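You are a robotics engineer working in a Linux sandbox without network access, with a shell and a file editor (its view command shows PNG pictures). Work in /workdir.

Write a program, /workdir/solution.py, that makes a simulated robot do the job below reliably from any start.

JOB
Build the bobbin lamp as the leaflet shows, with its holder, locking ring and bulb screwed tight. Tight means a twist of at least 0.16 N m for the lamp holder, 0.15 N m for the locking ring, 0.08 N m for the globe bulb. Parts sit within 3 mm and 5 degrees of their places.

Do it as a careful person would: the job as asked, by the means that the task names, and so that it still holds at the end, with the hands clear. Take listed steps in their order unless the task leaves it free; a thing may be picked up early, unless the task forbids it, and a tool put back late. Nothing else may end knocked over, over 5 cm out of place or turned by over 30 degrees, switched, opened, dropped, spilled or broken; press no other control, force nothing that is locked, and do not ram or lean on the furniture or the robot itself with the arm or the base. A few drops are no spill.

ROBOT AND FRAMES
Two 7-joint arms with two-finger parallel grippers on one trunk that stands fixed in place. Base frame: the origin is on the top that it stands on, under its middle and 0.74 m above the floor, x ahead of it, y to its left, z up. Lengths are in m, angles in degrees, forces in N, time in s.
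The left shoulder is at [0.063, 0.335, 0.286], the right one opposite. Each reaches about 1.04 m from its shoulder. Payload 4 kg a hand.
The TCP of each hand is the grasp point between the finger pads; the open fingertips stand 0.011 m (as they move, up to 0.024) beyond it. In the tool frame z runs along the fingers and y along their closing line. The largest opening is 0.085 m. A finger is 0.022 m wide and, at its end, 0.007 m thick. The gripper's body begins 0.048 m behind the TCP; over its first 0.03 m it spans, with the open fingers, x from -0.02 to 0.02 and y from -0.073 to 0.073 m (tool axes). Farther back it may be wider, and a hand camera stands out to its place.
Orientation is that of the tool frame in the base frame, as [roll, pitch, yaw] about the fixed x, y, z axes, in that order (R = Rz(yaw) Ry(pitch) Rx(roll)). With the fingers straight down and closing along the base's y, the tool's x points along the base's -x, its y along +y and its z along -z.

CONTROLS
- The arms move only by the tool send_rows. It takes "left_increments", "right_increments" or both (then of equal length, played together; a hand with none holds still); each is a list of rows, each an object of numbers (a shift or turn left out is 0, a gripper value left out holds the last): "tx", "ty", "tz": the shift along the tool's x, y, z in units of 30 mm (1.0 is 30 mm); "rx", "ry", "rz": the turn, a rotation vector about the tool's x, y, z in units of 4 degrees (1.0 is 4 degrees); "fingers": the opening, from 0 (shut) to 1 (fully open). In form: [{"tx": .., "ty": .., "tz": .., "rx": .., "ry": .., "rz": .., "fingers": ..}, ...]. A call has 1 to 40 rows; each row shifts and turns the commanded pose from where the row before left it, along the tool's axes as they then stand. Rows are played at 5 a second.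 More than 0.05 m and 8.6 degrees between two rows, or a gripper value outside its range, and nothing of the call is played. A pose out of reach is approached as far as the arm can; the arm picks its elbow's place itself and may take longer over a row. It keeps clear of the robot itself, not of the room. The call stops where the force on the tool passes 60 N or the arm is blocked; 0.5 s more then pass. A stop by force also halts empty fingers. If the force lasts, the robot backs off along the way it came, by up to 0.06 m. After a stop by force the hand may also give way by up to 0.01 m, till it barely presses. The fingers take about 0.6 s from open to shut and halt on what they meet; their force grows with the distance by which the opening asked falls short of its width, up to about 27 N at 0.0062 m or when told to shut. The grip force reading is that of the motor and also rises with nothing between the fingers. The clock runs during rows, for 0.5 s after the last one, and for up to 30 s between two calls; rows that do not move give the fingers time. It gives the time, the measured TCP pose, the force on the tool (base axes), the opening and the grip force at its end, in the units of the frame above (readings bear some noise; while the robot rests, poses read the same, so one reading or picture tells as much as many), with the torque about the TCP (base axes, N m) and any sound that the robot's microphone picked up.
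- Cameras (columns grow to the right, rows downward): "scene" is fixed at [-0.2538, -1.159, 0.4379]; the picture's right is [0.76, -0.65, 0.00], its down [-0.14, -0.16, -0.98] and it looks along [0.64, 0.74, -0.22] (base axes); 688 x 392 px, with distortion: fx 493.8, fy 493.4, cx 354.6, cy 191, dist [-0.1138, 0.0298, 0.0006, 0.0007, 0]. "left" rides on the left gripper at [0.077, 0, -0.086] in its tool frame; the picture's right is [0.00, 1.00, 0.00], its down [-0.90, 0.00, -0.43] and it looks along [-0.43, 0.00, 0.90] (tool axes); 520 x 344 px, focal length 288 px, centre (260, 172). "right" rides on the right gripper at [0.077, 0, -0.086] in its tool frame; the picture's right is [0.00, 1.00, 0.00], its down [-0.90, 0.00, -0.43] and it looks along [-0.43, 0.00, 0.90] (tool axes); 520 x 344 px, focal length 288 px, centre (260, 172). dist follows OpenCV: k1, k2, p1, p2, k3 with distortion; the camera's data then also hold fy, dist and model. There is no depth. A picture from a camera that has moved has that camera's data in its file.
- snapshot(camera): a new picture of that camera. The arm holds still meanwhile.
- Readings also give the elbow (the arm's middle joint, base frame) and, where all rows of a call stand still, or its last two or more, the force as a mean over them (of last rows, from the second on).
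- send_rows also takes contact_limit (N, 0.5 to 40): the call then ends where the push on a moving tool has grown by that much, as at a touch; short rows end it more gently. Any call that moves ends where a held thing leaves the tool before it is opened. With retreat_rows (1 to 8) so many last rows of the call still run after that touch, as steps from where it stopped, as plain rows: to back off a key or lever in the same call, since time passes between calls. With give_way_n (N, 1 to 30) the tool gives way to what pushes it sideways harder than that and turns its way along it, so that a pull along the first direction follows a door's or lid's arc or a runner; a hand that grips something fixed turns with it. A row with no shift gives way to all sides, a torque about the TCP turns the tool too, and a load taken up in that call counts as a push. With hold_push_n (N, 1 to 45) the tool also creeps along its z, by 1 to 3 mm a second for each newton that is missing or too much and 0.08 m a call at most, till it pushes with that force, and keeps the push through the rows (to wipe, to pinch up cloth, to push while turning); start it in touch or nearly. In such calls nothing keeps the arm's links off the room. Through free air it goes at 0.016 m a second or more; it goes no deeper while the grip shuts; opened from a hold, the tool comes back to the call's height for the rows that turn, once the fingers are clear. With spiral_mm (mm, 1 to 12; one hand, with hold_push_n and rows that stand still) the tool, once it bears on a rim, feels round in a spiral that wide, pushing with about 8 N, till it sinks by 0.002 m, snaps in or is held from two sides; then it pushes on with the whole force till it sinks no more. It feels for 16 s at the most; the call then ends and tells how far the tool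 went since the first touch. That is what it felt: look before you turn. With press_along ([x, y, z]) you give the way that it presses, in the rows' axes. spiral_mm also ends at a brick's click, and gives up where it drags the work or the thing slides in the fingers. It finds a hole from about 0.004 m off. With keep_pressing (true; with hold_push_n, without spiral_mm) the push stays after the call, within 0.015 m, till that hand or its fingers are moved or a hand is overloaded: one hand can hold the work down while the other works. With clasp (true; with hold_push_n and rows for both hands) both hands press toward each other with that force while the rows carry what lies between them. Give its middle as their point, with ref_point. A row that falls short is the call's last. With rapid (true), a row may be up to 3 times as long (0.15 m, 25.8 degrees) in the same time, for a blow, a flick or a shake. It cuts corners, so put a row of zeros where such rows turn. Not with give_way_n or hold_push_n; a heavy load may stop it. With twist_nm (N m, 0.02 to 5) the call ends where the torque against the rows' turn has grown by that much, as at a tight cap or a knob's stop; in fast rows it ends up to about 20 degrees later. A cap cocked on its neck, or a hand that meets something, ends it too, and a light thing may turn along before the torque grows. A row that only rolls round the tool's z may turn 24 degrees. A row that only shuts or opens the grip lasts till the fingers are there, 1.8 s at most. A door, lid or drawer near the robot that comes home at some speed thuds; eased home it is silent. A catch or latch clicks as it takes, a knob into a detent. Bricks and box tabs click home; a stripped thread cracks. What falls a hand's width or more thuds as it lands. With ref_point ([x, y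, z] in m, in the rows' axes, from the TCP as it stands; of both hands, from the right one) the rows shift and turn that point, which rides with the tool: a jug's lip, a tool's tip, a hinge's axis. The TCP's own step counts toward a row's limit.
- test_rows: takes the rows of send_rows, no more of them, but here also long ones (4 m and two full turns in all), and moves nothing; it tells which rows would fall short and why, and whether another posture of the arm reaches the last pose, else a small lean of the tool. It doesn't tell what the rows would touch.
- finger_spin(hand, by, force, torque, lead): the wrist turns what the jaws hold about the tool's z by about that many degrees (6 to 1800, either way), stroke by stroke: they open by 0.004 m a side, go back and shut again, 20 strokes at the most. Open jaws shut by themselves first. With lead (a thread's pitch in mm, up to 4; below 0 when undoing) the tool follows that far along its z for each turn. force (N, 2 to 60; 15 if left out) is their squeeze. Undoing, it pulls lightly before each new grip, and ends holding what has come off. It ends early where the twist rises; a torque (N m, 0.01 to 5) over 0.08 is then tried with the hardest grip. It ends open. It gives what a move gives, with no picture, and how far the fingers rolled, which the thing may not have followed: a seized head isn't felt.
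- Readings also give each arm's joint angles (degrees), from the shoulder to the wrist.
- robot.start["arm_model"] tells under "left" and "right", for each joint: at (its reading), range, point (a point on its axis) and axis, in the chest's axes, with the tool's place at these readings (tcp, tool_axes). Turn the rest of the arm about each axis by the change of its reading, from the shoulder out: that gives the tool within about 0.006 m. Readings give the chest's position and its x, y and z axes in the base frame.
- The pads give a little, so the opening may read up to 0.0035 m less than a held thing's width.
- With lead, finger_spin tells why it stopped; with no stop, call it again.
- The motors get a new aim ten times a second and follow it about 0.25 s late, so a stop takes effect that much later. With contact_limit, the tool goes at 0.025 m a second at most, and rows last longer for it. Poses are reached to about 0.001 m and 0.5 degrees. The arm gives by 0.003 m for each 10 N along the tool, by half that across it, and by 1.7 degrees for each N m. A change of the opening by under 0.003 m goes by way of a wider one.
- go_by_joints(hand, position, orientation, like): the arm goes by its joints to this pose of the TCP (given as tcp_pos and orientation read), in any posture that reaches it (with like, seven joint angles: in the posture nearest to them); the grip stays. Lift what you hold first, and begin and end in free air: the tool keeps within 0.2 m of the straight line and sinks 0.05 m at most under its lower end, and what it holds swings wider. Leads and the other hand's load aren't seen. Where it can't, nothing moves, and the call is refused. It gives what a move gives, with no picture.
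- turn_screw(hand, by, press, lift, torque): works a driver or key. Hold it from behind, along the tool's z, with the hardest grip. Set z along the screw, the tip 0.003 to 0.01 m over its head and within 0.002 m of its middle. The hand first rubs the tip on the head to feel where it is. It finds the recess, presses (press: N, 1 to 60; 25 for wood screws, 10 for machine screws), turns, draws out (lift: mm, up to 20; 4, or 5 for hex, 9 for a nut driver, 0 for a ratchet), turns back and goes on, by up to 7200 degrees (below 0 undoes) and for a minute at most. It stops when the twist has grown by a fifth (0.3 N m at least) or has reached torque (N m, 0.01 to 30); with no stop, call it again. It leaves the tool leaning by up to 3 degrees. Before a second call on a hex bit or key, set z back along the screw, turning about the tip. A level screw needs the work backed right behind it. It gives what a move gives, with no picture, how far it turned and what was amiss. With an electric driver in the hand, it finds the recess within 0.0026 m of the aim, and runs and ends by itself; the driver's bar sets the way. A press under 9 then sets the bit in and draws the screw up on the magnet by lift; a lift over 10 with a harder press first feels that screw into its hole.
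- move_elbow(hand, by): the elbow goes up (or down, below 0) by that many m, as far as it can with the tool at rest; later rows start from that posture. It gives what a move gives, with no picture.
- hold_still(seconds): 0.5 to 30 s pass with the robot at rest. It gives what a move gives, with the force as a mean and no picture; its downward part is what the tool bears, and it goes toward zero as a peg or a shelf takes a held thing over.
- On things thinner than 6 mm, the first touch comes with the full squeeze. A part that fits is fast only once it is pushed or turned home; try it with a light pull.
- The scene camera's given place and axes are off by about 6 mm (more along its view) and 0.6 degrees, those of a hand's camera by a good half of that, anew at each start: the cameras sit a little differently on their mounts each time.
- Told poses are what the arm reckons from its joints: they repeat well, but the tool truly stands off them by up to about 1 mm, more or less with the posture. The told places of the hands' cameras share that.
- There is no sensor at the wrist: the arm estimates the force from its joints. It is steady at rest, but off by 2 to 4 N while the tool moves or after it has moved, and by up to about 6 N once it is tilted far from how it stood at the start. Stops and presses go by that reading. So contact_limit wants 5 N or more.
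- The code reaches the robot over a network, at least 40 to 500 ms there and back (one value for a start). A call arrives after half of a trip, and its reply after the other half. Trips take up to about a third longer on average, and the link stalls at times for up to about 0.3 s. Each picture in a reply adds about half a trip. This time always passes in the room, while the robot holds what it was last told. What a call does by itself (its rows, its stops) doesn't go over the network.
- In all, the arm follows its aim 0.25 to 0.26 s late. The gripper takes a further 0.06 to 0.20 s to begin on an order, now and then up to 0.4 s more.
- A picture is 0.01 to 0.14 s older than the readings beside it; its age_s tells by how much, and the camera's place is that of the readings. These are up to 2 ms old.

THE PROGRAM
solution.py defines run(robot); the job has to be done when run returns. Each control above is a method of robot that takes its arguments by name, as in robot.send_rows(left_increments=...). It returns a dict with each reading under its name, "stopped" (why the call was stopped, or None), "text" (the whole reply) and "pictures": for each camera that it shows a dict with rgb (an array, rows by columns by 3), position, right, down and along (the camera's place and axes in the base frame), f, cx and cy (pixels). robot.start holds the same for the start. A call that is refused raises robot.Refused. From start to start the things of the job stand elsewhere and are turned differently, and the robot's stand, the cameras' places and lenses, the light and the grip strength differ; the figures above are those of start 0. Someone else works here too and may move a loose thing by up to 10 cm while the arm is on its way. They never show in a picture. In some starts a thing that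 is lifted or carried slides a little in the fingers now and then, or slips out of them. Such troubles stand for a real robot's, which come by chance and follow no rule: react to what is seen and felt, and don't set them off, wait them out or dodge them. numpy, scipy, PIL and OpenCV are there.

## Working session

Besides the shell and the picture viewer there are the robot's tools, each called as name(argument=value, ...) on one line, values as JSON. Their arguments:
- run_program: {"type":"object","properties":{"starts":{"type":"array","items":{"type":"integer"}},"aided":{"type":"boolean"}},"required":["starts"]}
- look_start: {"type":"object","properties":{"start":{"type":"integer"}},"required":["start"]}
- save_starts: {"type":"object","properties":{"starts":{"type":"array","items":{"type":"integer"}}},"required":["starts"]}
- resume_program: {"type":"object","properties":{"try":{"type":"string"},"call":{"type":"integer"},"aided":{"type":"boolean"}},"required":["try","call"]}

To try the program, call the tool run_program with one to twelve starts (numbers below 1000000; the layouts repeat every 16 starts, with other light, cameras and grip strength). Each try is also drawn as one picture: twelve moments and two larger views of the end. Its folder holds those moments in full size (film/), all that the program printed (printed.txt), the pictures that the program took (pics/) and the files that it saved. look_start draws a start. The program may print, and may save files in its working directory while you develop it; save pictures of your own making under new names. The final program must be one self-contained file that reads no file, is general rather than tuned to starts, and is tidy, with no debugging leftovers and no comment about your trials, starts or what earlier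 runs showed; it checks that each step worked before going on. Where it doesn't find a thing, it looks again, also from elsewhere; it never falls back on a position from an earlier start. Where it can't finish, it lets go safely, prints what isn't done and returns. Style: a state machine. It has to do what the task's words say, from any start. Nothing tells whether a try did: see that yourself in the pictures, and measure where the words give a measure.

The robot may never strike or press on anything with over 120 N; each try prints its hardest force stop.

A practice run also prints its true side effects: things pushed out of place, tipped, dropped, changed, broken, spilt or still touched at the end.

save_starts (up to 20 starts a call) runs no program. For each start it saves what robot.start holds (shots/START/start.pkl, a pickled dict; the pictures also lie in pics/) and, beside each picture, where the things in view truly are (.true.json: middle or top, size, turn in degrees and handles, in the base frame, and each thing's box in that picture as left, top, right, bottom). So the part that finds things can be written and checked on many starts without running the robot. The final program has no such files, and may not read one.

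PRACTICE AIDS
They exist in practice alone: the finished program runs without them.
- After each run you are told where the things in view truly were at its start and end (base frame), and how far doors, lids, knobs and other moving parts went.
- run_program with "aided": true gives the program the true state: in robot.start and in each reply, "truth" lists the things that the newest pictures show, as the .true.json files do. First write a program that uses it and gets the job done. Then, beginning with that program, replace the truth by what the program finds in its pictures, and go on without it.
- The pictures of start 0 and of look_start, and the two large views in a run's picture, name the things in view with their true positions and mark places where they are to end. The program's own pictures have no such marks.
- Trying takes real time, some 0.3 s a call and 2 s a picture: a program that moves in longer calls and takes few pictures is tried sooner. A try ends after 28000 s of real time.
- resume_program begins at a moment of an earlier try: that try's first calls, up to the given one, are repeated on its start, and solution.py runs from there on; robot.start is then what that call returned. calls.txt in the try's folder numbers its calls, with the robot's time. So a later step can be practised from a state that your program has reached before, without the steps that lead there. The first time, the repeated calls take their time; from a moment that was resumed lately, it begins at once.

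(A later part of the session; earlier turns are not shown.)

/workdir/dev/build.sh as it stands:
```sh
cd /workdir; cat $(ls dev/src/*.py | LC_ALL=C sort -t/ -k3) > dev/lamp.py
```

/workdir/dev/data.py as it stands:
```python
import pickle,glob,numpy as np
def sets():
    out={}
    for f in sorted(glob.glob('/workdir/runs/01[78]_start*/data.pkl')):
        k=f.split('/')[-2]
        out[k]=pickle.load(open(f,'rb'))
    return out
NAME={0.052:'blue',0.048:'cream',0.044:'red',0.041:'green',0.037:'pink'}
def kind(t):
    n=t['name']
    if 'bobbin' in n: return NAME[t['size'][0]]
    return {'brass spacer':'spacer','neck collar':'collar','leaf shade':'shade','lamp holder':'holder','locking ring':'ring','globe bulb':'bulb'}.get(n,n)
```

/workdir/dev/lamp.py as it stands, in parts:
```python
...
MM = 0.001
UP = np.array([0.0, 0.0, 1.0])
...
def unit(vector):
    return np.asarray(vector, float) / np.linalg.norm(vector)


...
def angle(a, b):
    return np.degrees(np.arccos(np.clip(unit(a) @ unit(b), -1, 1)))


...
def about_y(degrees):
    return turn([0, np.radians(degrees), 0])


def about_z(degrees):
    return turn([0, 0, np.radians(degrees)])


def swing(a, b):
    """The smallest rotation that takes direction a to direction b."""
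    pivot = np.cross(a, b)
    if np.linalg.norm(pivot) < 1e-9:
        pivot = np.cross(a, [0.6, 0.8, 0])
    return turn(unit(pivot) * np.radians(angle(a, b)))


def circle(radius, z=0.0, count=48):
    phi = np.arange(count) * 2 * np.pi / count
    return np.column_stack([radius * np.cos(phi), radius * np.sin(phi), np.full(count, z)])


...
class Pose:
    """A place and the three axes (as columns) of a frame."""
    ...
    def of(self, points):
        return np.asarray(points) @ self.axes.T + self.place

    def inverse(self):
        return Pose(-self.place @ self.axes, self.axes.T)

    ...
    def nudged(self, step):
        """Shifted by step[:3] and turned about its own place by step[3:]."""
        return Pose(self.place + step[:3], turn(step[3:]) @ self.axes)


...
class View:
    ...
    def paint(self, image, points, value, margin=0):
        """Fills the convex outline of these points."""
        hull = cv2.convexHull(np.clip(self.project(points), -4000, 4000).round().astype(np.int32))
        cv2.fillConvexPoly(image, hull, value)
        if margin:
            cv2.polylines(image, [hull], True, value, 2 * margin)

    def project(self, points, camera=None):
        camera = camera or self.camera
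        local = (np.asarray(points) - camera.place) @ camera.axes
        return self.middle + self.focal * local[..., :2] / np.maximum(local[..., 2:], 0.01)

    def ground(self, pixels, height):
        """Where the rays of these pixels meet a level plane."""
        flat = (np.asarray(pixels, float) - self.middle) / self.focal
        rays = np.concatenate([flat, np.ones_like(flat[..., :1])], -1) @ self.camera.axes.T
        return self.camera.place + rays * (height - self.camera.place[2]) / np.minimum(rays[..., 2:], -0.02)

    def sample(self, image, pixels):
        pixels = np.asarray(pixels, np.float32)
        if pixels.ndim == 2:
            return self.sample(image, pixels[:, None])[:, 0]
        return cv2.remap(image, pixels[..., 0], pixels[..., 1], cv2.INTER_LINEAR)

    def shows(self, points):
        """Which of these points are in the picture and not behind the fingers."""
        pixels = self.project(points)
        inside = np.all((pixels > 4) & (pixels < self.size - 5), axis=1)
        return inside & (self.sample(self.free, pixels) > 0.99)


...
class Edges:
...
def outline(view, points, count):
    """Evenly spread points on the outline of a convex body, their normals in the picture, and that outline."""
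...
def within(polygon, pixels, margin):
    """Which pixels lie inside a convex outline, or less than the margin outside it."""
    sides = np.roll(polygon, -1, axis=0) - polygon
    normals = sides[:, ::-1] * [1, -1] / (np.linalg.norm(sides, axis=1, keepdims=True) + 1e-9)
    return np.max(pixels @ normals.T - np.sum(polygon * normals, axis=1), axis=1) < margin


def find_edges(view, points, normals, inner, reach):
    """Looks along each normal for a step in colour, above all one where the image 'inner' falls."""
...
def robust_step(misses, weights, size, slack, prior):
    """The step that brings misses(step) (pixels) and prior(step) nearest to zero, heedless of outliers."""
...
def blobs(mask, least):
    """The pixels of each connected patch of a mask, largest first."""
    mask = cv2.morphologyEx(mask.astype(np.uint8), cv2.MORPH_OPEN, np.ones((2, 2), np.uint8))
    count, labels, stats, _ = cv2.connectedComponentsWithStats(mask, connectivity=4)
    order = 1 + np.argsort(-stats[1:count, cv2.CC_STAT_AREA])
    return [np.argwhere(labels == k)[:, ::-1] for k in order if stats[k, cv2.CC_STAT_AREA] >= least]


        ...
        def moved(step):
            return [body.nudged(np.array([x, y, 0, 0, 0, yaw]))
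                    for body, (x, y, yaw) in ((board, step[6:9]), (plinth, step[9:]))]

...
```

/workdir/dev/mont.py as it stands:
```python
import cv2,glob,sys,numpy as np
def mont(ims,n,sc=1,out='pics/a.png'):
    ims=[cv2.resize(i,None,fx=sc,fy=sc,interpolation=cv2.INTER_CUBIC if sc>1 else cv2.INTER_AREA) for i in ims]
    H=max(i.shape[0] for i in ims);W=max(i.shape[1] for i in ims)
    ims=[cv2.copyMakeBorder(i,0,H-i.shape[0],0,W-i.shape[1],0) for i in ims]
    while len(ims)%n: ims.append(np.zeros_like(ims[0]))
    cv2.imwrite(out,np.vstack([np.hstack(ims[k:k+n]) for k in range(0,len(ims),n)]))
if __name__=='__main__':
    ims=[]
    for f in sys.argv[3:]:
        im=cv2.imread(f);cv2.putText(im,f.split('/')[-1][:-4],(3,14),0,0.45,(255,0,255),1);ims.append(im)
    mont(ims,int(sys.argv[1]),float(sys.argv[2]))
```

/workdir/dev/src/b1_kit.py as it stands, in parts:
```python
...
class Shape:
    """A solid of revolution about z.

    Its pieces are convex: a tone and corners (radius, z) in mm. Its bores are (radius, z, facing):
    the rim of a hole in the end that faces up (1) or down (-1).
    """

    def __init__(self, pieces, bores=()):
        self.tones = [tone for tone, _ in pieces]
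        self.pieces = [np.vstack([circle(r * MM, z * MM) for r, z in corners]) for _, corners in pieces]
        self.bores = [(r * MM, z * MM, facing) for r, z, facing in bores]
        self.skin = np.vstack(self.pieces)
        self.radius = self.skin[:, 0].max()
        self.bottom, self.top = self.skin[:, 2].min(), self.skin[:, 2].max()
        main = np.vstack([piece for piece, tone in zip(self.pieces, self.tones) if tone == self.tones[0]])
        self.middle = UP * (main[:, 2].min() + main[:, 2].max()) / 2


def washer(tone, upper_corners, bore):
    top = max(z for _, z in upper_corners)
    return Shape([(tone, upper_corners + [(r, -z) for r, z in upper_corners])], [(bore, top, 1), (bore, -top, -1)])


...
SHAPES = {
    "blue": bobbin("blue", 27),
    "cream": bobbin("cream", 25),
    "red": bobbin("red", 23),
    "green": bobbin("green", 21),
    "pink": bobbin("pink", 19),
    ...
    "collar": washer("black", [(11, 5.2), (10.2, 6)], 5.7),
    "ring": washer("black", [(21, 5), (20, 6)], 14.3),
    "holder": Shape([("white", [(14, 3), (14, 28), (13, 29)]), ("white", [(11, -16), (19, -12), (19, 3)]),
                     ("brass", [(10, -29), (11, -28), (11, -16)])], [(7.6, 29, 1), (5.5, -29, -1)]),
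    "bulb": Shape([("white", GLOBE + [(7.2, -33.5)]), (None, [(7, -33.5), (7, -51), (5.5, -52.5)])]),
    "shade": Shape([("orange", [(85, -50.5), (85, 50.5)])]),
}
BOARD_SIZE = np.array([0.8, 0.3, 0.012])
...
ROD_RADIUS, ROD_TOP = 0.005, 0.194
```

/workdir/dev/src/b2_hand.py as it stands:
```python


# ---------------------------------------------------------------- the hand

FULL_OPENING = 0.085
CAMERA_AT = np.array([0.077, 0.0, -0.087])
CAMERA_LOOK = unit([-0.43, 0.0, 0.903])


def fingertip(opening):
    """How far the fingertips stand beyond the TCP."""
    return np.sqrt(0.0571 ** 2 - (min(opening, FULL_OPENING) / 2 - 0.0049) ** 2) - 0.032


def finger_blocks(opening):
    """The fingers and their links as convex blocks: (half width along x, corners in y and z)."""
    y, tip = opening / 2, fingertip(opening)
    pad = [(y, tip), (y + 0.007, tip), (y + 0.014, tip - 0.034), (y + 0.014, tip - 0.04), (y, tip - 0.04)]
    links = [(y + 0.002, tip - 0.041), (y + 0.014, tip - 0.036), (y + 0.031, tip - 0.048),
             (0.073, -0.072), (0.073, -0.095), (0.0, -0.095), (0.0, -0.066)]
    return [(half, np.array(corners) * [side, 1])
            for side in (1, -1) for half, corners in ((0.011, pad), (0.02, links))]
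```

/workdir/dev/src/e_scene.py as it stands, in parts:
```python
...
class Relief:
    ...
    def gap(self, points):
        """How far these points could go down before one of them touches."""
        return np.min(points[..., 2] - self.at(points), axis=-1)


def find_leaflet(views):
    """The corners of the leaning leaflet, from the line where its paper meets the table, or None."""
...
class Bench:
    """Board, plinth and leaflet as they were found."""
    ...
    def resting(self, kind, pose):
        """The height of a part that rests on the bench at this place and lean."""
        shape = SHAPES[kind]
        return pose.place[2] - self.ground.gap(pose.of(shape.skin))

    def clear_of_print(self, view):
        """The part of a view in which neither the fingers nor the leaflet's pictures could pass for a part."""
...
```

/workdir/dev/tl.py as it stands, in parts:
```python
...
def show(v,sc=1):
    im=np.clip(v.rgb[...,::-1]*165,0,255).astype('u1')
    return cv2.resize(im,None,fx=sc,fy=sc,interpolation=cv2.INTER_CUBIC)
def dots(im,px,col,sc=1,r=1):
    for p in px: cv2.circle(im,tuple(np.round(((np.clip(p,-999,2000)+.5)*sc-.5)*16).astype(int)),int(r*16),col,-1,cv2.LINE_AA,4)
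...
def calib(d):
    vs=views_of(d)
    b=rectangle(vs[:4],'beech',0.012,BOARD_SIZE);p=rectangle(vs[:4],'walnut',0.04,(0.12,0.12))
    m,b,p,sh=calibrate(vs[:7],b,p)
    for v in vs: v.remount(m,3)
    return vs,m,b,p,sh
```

View /workdir/pics/a.png

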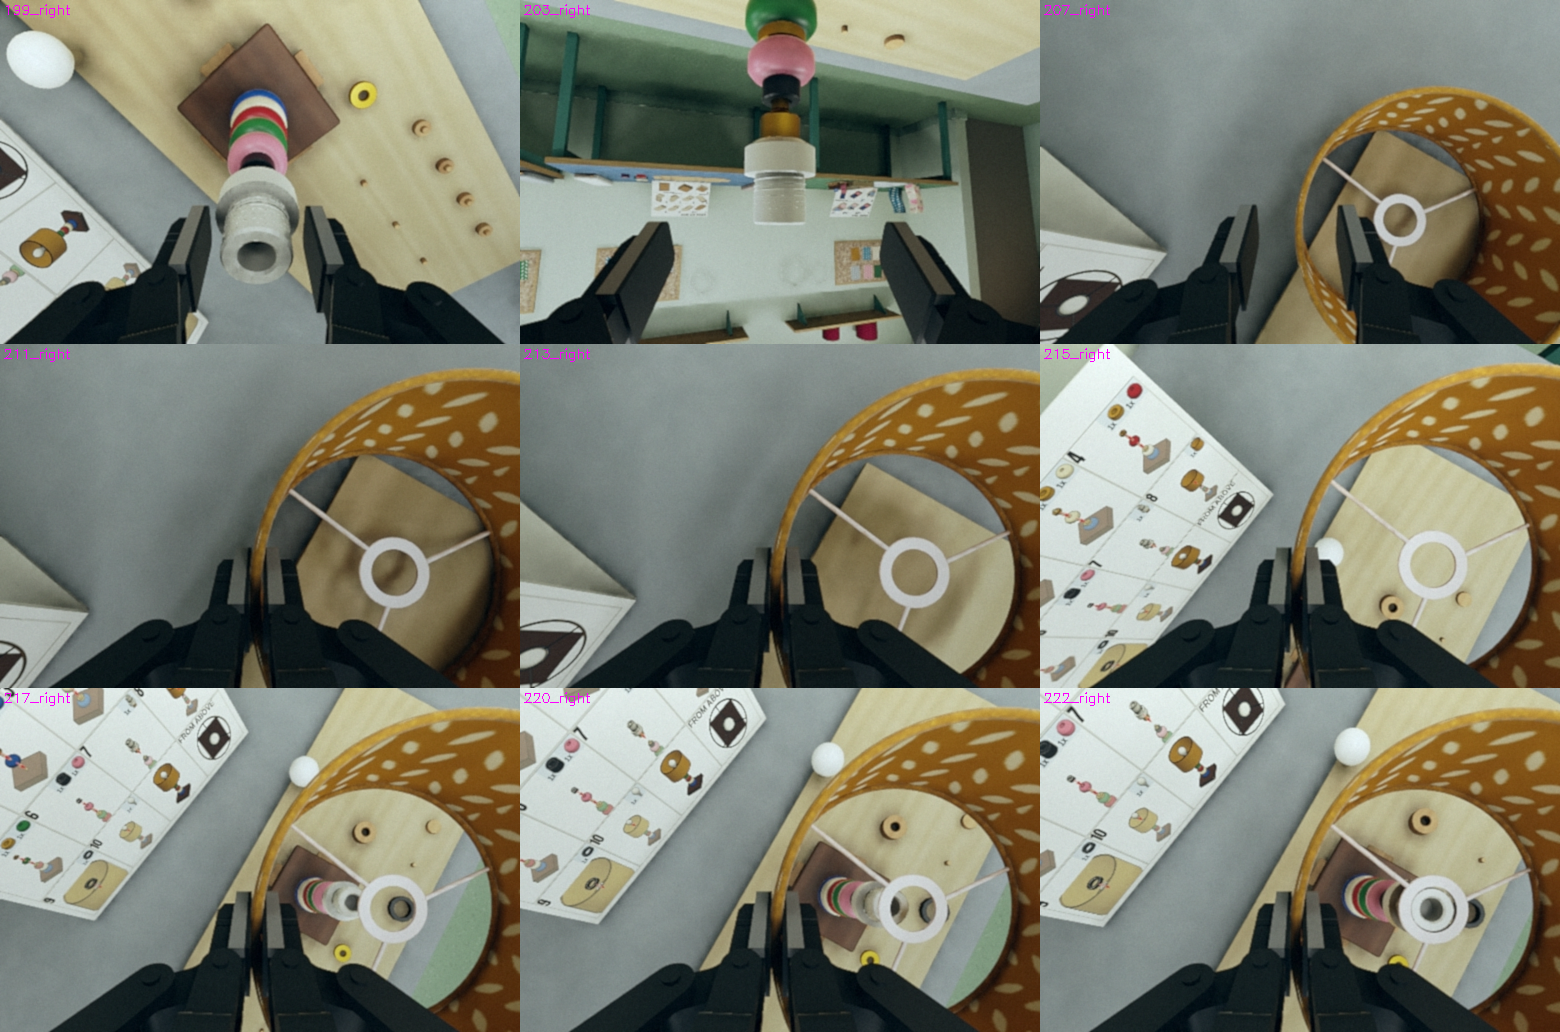

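```bash
cd /workdir; grep -n "^grip\|^open\|^lift" runs/013_start5/printed.txt | cut -c1-220 | tail -4
python - <<'E'
import re
p='dev/src/b1_kit.py';s=open(p).read()
s=s.replace('''    Its pieces are convex: a tone and corners (radius, z) in mm. Its bores are (radius, z, facing):
    the rim of a hole in the end that faces up (1) or down (-1).
    """

    def __init__(self, pieces, bores=()):
''','''    Its pieces are convex: a tone and corners (radius, z) in mm. Its bores are (radius, z, facing):
    the rim of a narrow hole in the end that faces up (1) or down (-1). A window is the radius of a
    hole that is wide enough to look through.
    """

    def __init__(self, pieces, bores=(), window=0):
''')
s=s.replace('''        self.skin = np.vstack(self.pieces)
''','''        self.window = window * MM
        self.skin = np.vstack(self.pieces)
''')
s=s.replace('''    "ring": washer("black", [(21, 5), (20, 6)], 14.3),
''','''    "ring": Shape([("black", [(20, -6), (21, -5), (21, 5), (20, 6)])], window=14.3),
''')
s=s.replace('''    "shade": Shape([("orange", [(85, -50.5), (85, 50.5)])]),
}''','''    "shade": Shape([("orange", [(85, -50.5), (85, 50.5)])], window=83),
    "rod": Shape([("brass", [(5, -20), (5, -1), (4, 0)]), (None, [(5, -150), (5, -20)])]),
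}
HUB_RADII, HUB_BOTTOM, HUB_TOP = (0.021, 0.015), -0.024, -0.021''')
open(p,'w').write(s)
p='dev/src/b2_hand.py';s=open(p).read()
s=s.replace("(0.0, -0.095), (0.0, -0.066)]","(0.0, -0.095), (0.0, -0.066)]")
open(p,'w').write(s)
E
cat > dev/src/f_parts.py <<'E'


# ---------------------------------------------------------------- finding parts

@dataclass
class Part:
    """A part at a pose; the score tells how well a picture bore that out."""
    kind: str
    pose: Pose
    score: float = 1.0

    @property
    def shape(self):
        return SHAPES[self.kind]

    @property
    def middle(self):
        return self.pose.of(self.shape.middle)

    def distance(self, other):
        return np.linalg.norm(self.middle - other.middle)


def rim_edges(view, pose, radius, z, side, tone, reach, through=()):
    """The edges of a circle with the tone inside it (side 1) or outside (-1), as far as the outlines let it through."""
    points, normals, _ = outline(view, pose.of(circle(radius, z)), 24 if radius < 0.01 else 48)
    bare = np.ones(len(points), bool)
    for polygon in through:
        bare &= within(polygon, view.project(points), -1)
    return [find_edges(view, points[bare], side * normals[bare], view.tone(tone), reach)] if bare.any() else []


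def part_edges(view, kind, pose, reach):
    """The edges of a part's outline, and those within it."""
    shape = SHAPES[kind]
    hulls = [outline(view, pose.of(piece), 48 if shape.radius < 0.05 else 120) for piece in shape.pieces]
    outer, inner = [], []
    for (points, normals, own), tone in zip(hulls, shape.tones):
        bare = np.ones(len(points), bool)
        for _, _, other in hulls:
            if other is not own:
                bare &= ~within(other, view.project(points), 1)
        if tone and bare.any():
            outer.append(find_edges(view, points[bare], normals[bare], view.tone(tone), reach))
    for radius, z, facing in shape.bores:
        if facing * pose.z @ unit(view.camera.place - pose.of([0, 0, z])) > 0.35:
            inner += rim_edges(view, pose, radius, z, 1, "dim", reach)
    if shape.window:
        top, bottom = (outline(view, pose.of(circle(shape.window, z)), 1)[2] for z in (shape.top, shape.bottom))
        inner += rim_edges(view, pose, shape.window, shape.top, -1, shape.tones[0], reach, [bottom])
        inner += rim_edges(view, pose, shape.window, shape.bottom, -1, shape.tones[0], reach, [top])
        if kind == "shade":
            for radius, side in zip(HUB_RADII, (1, -1)):
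                inner += rim_edges(view, pose, radius, HUB_TOP, side, "white", min(reach, 4), [top])
    return outer, inner


def fit_part(view, kind, pose, prior, reaches):
    """Moves a part's pose onto its edges in the view; prior(pose) gives what else should be near zero."""
    for reach in reaches:
        outer, inner = part_edges(view, kind, pose, reach)
        found = outer + inner

        def misses(step):
            shift = pose.nudged(step) * pose.inverse()
            return np.concatenate([edges.misses(view.project(shift.of(edges.points))) for edges in found])

        if found:
            weights = np.concatenate([edges.weights for edges in found])
            pose = pose.nudged(robust_step(misses, weights, 6, 0.6 * reach,
                                           lambda step: np.r_[prior(pose.nudged(step)), step[:3] * 50, step[3:] * 3]))
    return pose


def support(view, group):
    """The share of the visible points that have an edge where it should be, and the share that is visible."""
    seen = np.concatenate([view.shows(edges.points) for edges in group] + [np.zeros(0, bool)])
    met = sum(edges.weights @ np.exp(-0.5 * edges.misses(view.project(edges.points)) ** 2) for edges in group)
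    return met / max(1, seen.sum()), seen.mean() if seen.size else 0.0


def rate(view, kind, pose, showing=0.6):
    """How well a part at this pose explains the picture, from 0 to 1; 'showing' is how much of it has to show."""
    shape = SHAPES[kind]
    outer, inner = part_edges(view, kind, pose, 2)
    score, visible = support(view, outer)
    hole, hole_visible = support(view, inner)
    body = np.zeros(view.free.shape, np.uint8)
    for piece, tone in zip(shape.pieces, shape.tones):
        if tone == shape.tones[0]:
            view.paint(body, pose.of(piece), 1)
    body = cv2.erode(body, np.ones((3, 3), np.uint8))
    for radius, z, facing in shape.bores + [(shape.window, shape.bottom if kind == "shade" else shape.top, 1)]:
        if radius and facing * pose.z @ (view.camera.place - pose.place) > 0:
            view.paint(body, pose.of(circle(radius, z)), 0, 1)
    inside = (body > 0) & (view.free > 0)
    if not inside.any():
        return 0.0
    fill = view.tone(shape.tones[0])[inside].mean()
    if kind == "shade":
        fill, showing = min(1, fill / 0.5), 0.35
    if kind == "bulb":
        fill *= max(0.2, 1 - 20 * np.mean(view.hsv[..., 2][inside] < 0.7))
    holed = 0.4 + 0.6 * hole if hole_visible > 0.3 else 0.45 if shape.tones[0] == "black" else 0.8
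    return score * fill * min(1, visible / showing) * holed


def upright_prior(place, sideways, height):
    """Holds a pose upright and, as firmly as the two spreads say, to a place."""
    return lambda pose: np.r_[(pose.place - place) / [sideways, sideways, height], pose.z[:2] / 0.002]


def settle(view, bench, kind, pose, reaches):
    """Fits a part that lies on the bench, starting from a rough pose; one that starts upright stays so."""
    upright = angle(pose.z, UP) < 1
    for reach in reaches:
        place = np.r_[pose.place[:2], bench.resting(kind, pose)]
        if upright:
            prior = upright_prior(place, 1.0, 0.0005)
        else:
            prior = lambda moved: [(moved.place[2] - place[2]) / 0.002]
        pose = fit_part(view, kind, pose, prior, [reach])
    axis = UP if upright else pose.z
    if axis[2] < 0 and kind not in ("holder", "bulb"):
        axis = -axis
    pose = Pose(pose.place, swing(UP, axis))
    return Part(kind, pose, rate(view, kind, pose) * (1.0 if upright else 0.88))


def on_ray(view, bench, kind, pixel, axis):
    """The pose of a part with this axis that rests on the bench and has its middle at this pixel."""
    axes = swing(UP, axis)
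    middle = axes @ SHAPES[kind].middle
    height = 0.03
    for _ in range(3):
        pose = Pose(view.ground(pixel, height) - middle, axes)
        height = bench.resting(kind, pose) + middle[2]
    return Pose(view.ground(pixel, height) - middle, axes)


def leans(kind):
    """The directions of a part's axis from which a fit starts where it does not stand upright."""
    tilt = {"holder": 90, "bulb": 75, "shade": 6}.get(kind, 35)
    return [about_z(heading) @ about_y(tilt) @ UP for heading in range(0, 360, 120 if kind == "shade" else 45)]


def best_fit(view, bench, kind, pixel, radius):
    """The part at this pixel, upright or leaning, whichever fits better."""
    wide = int(np.clip(radius / 4, 3, 14))
    tried = []
    for axis in [UP] + leans(kind):
        tried.append(settle(view, bench, kind, on_ray(view, bench, kind, pixel, axis), (wide, wide, 3, 2)))
        if tried[0].score > 0.72:
            break
    return settle(view, bench, kind, max(tried, key=lambda part: part.score).pose, (3, 2, 2))


def sightings(view, bench, kind, clear):
    """Fits the part to each patch of its colour that has about its size."""
    shape = SHAPES[kind]
    mask = np.uint8(view.tone(shape.tones[0]) * clear > 0.5)
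    if kind == "shade":
        mask = cv2.morphologyEx(mask, cv2.MORPH_CLOSE, np.ones((5, 5), np.uint8))
    for patch in blobs(mask, 30):
        hull = cv2.convexHull(patch.astype(np.float32))
        pixel = np.array(cv2.minAreaRect(hull)[0])
        place = on_ray(view, bench, kind, pixel, UP).place
        radius = view.focal * shape.radius / max(0.03, view.camera.inverse().of(place)[2])
        if on_table(place) and 0.3 < cv2.contourArea(hull) / (np.pi * radius ** 2) < 3.2:
            yield best_fit(view, bench, kind, pixel, radius)


def refit(view, bench, part):
    """A known part fitted anew from where it was."""
    wide = 14 if part.kind == "shade" else 6
    starts = [part.pose] + [Pose(part.pose.place, swing(UP, axis)) for axis in (UP, [0.05, 0, 1])
                            if angle(part.pose.z, UP) < 15 and angle(axis, part.pose.z) > 0.5]
    return max((settle(view, bench, part.kind, start, (wide, wide, 4, 3, 2)) for start in starts),
               key=lambda fitted: fitted.score)


def on_table(place):
    return 0.12 < place[0] < 1.15 and -0.42 < place[1] < 0.3


class Stock:
    """What is known of the parts that still lie about."""
    FAIR, FAINT = 0.3, 0.12

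    def __init__(self, bench):
        self.bench, self.parts = bench, []

    def update(self, view, kinds, lamp):
        """Takes in a view. A part that it should show but does not is believed in less. Returns what it showed."""
        clear = self.bench.clear_of_print(view)
        for part in lamp:
            view.paint(clear, part.pose.of(part.shape.skin), 0, 2)
        fresh = []
        for kind in sorted(kinds, key=lambda name: name != "shade"):
            fresh += [refit(view, self.bench, part) for part in self.parts
                      if part.kind == kind and view.shows(part.pose.of(part.shape.skin)).mean() > 0.25]
            fresh += sightings(view, self.bench, kind, clear)
            for part in fresh if kind == "shade" else []:
                if part.score > self.FAIR:
                    view.paint(clear, part.pose.of(part.shape.skin), 0, 2)
        fresh = self.apart([part for part in fresh if part.score > self.FAIR and on_table(part.middle)])
        older = [part for part in self.parts
                 if not any(new.kind == part.kind and new.distance(part) < part.shape.radius for new in fresh)]
        for part in older:
            plain = view.shows(part.pose.of(part.shape.skin)).mean() > 0.7
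            if plain and view.sample(clear, view.project([part.middle]))[0] > 0.5:
                part.score *= 0.4
        self.parts = self.apart([part for part in fresh + older if part.score > self.FAINT])
        return [part for part in self.parts if any(part is new for new in fresh)]

    @staticmethod
    def apart(parts):
        """Of parts that would take up the same room, the best one."""
        kept = []
        for part in sorted(parts, key=lambda each: -each.score):
            if all(np.linalg.norm((part.middle - other.middle)[:2]) > 0.9 * max(part.shape.radius, other.shape.radius)
                   for other in kept):
                kept.append(part)
        return kept

    def likeliest(self, kind, count):
        return [part for part in self.parts if part.kind == kind][:count]

    def forget(self, part):
        self.parts = [other for other in self.parts if other is not part]
E
python - <<'E'
p='/workdir/dev/src/e_scene.py';s=open(p).read()
s=s.replace('''        shape = SHAPES[kind]
        return pose.place[2] - self.ground.gap(pose.of(shape.skin))
''','''        shape = SHAPES[kind]
        sole = np.vstack([shape.skin * [share, share, 1] for share in ((0.85, 0.55) if kind == "spacer" else (0.9,))])
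        return pose.place[2] - self.ground.gap(pose.of(sole))
''')
open(p,'w').write(s)
E
cat > dev/t4.py <<'E'
from tl import *
import time
KINDS=[k for k in SHAPES if k!='rod']
for k,d in sets().items():
    if len(sys.argv)>1 and k[-2:] not in sys.argv[1:] or (k[:3]=='018' and '34' not in k): continue
    vs,m,b,p,sh=calib(d);lf=find_leaflet(vs[:7]);B=Bench(b,p,lf)
    T={}
    for e in d:
        for t in e['truth']: T[kind(t),tuple(t['centre'])]=t
    t0=time.time();ims=[show(v,2) for v in vs[:4]];S=Stock(B);lamp=[Part('rod',Pose(p.of([0,0,ROD_TOP])))]
    for i,v in enumerate(vs[:4]):
        for s in S.update(v,KINDS,lamp):
            for g in part_edges(v,s.kind,s.pose,2):
                for ed in g: dots(ims[i],v.project(ed.points),(255,0,255),2,.8)
    o=[]
    for kd in KINDS:
        for j,s in enumerate(S.likeliest(kd,9)):
            c=s.pose.of([0,0,-0.015 if kd=='bulb' else 0])
            t=min([t for (n,_),t in T.items() if n==kd],key=lambda t:np.linalg.norm(c-t['centre']))
            e=(c-t['centre'])*1e3;tl=angle(s.pose.z,UP)
            if np.linalg.norm(e)<12: o.append('%s %.2f(%.0f,%.0f,%.0f%s)'%(kd[:3],s.score,*e,'|%.0f/%d'%(tl,t['tilt']) if tl+t['tilt']>1 else ''))
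            else: o.append('BAD:%s %.2f@%.2f,%.2f|%.0f'%(kd,s.score,*c[:2],tl))
        if not S.likeliest(kd,1): o.append('MISSING:'+kd)
    print(k,'t',round(time.time()-t0,1),' '.join(o));mont(ims,2,1)
E
sh dev/build.sh; python dev/t4.py
```

```text
6:grip t 373.3 [ 0.8656 -0.0109  0.1071] [-179.9, -30.0, 30.0] F [0.4, -0.7, 3.5] M [0.21, 0.1, 0.07] w 0.0051 20.0 q [19, 73, -2, 24, -5, 54, 12] []
8:lift t 374.8 [ 0.8645 -0.0109  0.1458] [-179.9, -29.9, 30.0] F [-0.9, -0.1, 0.3] M [0.08, -0.07, -0.02] w 0.0051 20.4 q [20, 72, -2, 19, -4, 60, 12] []
18:open t 389.6 [ 0.5336 -0.0825  0.3127] [179.8, -30.0, 29.5] F [-0.6, 0.3, 2.5] M [0.03, 0.08, -0.02] w 0.03 0.1 q [24, 12, -3, 100, -1, 38, 3] []
017_start16 t 4.2 blu 0.78(-1,-2,1|39/35) cre 0.43(-2,-0,-0) red 0.40(-2,-1,0) gre 0.65(-0,-1,-0) pin 0.69(3,-3,10|85/53) spa 0.87(-1,-1,-0) spa 0.86(4,0,7) spa 0.82(-1,-1,-0) spa 0.72(-1,-1,-0) col 0.76(-1,-2,-0) BAD:collar 0.31@0.49,-0.03|68 rin 0.75(-1,-1,-0) hol 0.44(0,-1,-0) bul 0.77(-0,-0,-0) sha 0.45(-1,-1,3|0/5)
017_start17 t 4.4 blu 0.69(-2,-1,-0) cre 0.62(-1,-1,-0) red 0.76(0,-2,-1|34/33) gre 0.74(-1,-2,-1|40/39) pin 0.68(-2,-2,-0) spa 0.85(-1,-1,0) spa 0.85(-1,-1,-0) spa 0.79(-1,-1,-0) spa 0.71(-1,-1,-0) col 0.75(-2,-2,0) rin 0.59(-1,-1,0) hol 0.60(0,-2,-0) bul 0.74(-1,-2,-1) sha 0.53(0,-1,-0|1/0)
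017_start18 t 4.6 blu 0.82(-1,-1,-0) cre 0.42(-2,-2,-0) red 0.76(-0,-2,-0|32/27) gre 0.75(-1,-1,-0) pin 0.41(2,-4,4|24/0) spa 0.87(-1,-1,-0) spa 0.72(-1,-1,-0) spa 0.71(-1,-1,-0) spa 0.51(-0,-1,-0) col 0.49(4,-0,3|29/0) BAD:collar 0.15@0.61,-0.02|45 rin 0.41(-1,-1,-1|32/31) hol 0.56(-0,-0,-0) bul 0.70(1,-2,-1) sha 0.64(1,-0,2)
017_start19 t 4.1 blu 0.95(1,-0,-0) cre 0.34(-8,-2,0) red 0.88(1,-1,-0) gre 0.89(1,-1,-0) pin 0.82(1,0,0) spa 0.92(1,-1,0) spa 0.77(1,-0,-0) spa 0.74(1,-0,-0) spa 0.68(1,-0,-0) col 0.66(1,-0,-0) rin 0.67(2,-1,-0) hol 0.55(3,-3,0|7/0) bul 0.76(1,0,-0) sha 0.60(2,-1,1)
017_start22 t 3.6 blu 0.54(0,-1,-0) cre 0.33(-4,1,0) red 0.87(1,-1,-0) gre 0.87(1,-1,-0) pin 0.59(0,-1,-0) spa 0.85(1,-1,0) spa 0.82(1,-1,-0) spa 0.73(1,-1,-0) spa 0.49(1,-1,0) col 0.76(1,-1,-0) MISSING:ring hol 0.63(1,-4,0|6/0) bul 0.75(0,-2,-1) sha 0.63(1,-1,1)
017_start23 t 3.1 blu 0.47(1,0,-0|35/31) MISSING:cream red 0.74(-0,-0,-1|38/36) gre 0.88(-0,1,-0) pin 0.44(-1,0,6|43/0) spa 0.89(0,0,0) spa 0.81(1,0,-0) spa 0.79(1,0,-0) spa 0.67(1,0,-0) MISSING:collar rin 0.78(1,1,0) hol 0.46(0,1,-0) bul 0.77(1,1,-0) sha 0.60(1,1,1)
017_start25 t 3.6 blu 0.95(-2,0,-0) cre 0.56(-1,2,1|36/31) red 0.93(-1,1,-0) gre 0.86(-2,1,-0) pin 0.59(-1,1,-0) spa 0.87(-1,1,0) spa 0.67(-1,1,-0) spa 0.55(4,2,7) spa 0.34(3,2,7) col 0.95(-0,1,0) rin 0.91(-1,2,-0) hol 0.62(-1,1,-0) bul 0.78(-1,2,-0) sha 0.59(-0,2,-1|8/8)
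017_start29 t 3.3 blu 0.78(-3,0,-2|31/30) cre 0.49(-2,1,-0) red 0.73(-1,-0,-1|36/33) gre 0.78(-1,1,-0) pin 0.62(-3,1,-0) spa 0.83(-1,0,-0) spa 0.72(-1,0,-0) spa 0.71(-1,0,-0) spa 0.34(-1,1,-0) col 0.83(-0,0,-0) rin 0.76(-1,1,0) hol 0.58(-1,3,-0|104/102) bul 0.77(-1,0,-0) sha 0.57(-1,1,1)
018_start34 t 4.5 blu 0.86(0,1,0) cre 0.48(-1,1,-0) red 0.75(1,2,-0|30/27) gre 0.83(1,1,-0) pin 0.53(-3,-2,-0) spa 0.91(1,1,0) spa 0.81(1,1,-0) spa 0.73(1,1,-0) spa 0.68(1,1,-0) col 0.79(1,1,-0) BAD:collar 0.13@0.42,-0.34|43 rin 0.40(0,1,-1|31/31) hol 0.48(1,1,-0) bul 0.69(1,-0,-1) sha 0.67(2,1,2)
```

```bash
cd /workdir; cat > dev/t5.py <<'E'
from tl import *
# crops of given kinds with tone images
ims=[]
S=sets()
for arg in sys.argv[1:]:
    st,kd=arg.split(':');d=[v for k,v in S.items() if k.endswith(st)][0]
    vs,m,b,p,sh=calib(d);B=Bench(b,p,find_leaflet(vs[:7]))
    t=[t for e in d for t in e['truth'] if kind(t)==kd][0]
    for i,v in enumerate(vs[:4]):
        c=np.array(t['centre'])
        if not v.shows(c[None])[0]: continue
        px=v.project(c)
        s=max(sightings(v,B,kd,B.clear_of_print(v)),key=lambda s:-np.linalg.norm(s.pose.place-c),default=None)
        sc=4;im=show(v,sc);tn=cv2.cvtColor(cv2.resize((v.tone(SHAPES[kd].tones[0])*255).astype('u1'),None,fx=sc,fy=sc),8)
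        txt='%s %s v%d'%(st,kd,i)
        if s is not None and np.linalg.norm(s.pose.place-c)<.03:
            o,inn=part_edges(v,kd,s.pose,2)
            for ed in o+inn: dots(tn,v.project(ed.points),(255,0,255),sc,1);dots(tn,ed.found,(0,255,0),sc,1)
            txt+=' %.2f o%.2f i%.2f'%(s.score,support(v,o)[0],support(v,inn)[0])
        cr=[cv2.getRectSubPix(x,(220,220),tuple(px*sc)) for x in (im,tn)]
        cr=np.vstack(cr);cv2.putText(cr,txt,(2,12),0,.42,(255,0,255),1);ims.append(cr)
mont(ims,8,1)
E
python dev/t5.py 23:cream 22:cream 19:cream 18:cream 22:ring 23:collar 18:ring 23:pink 16:holder 34:holder
```

```text
(no output)
```

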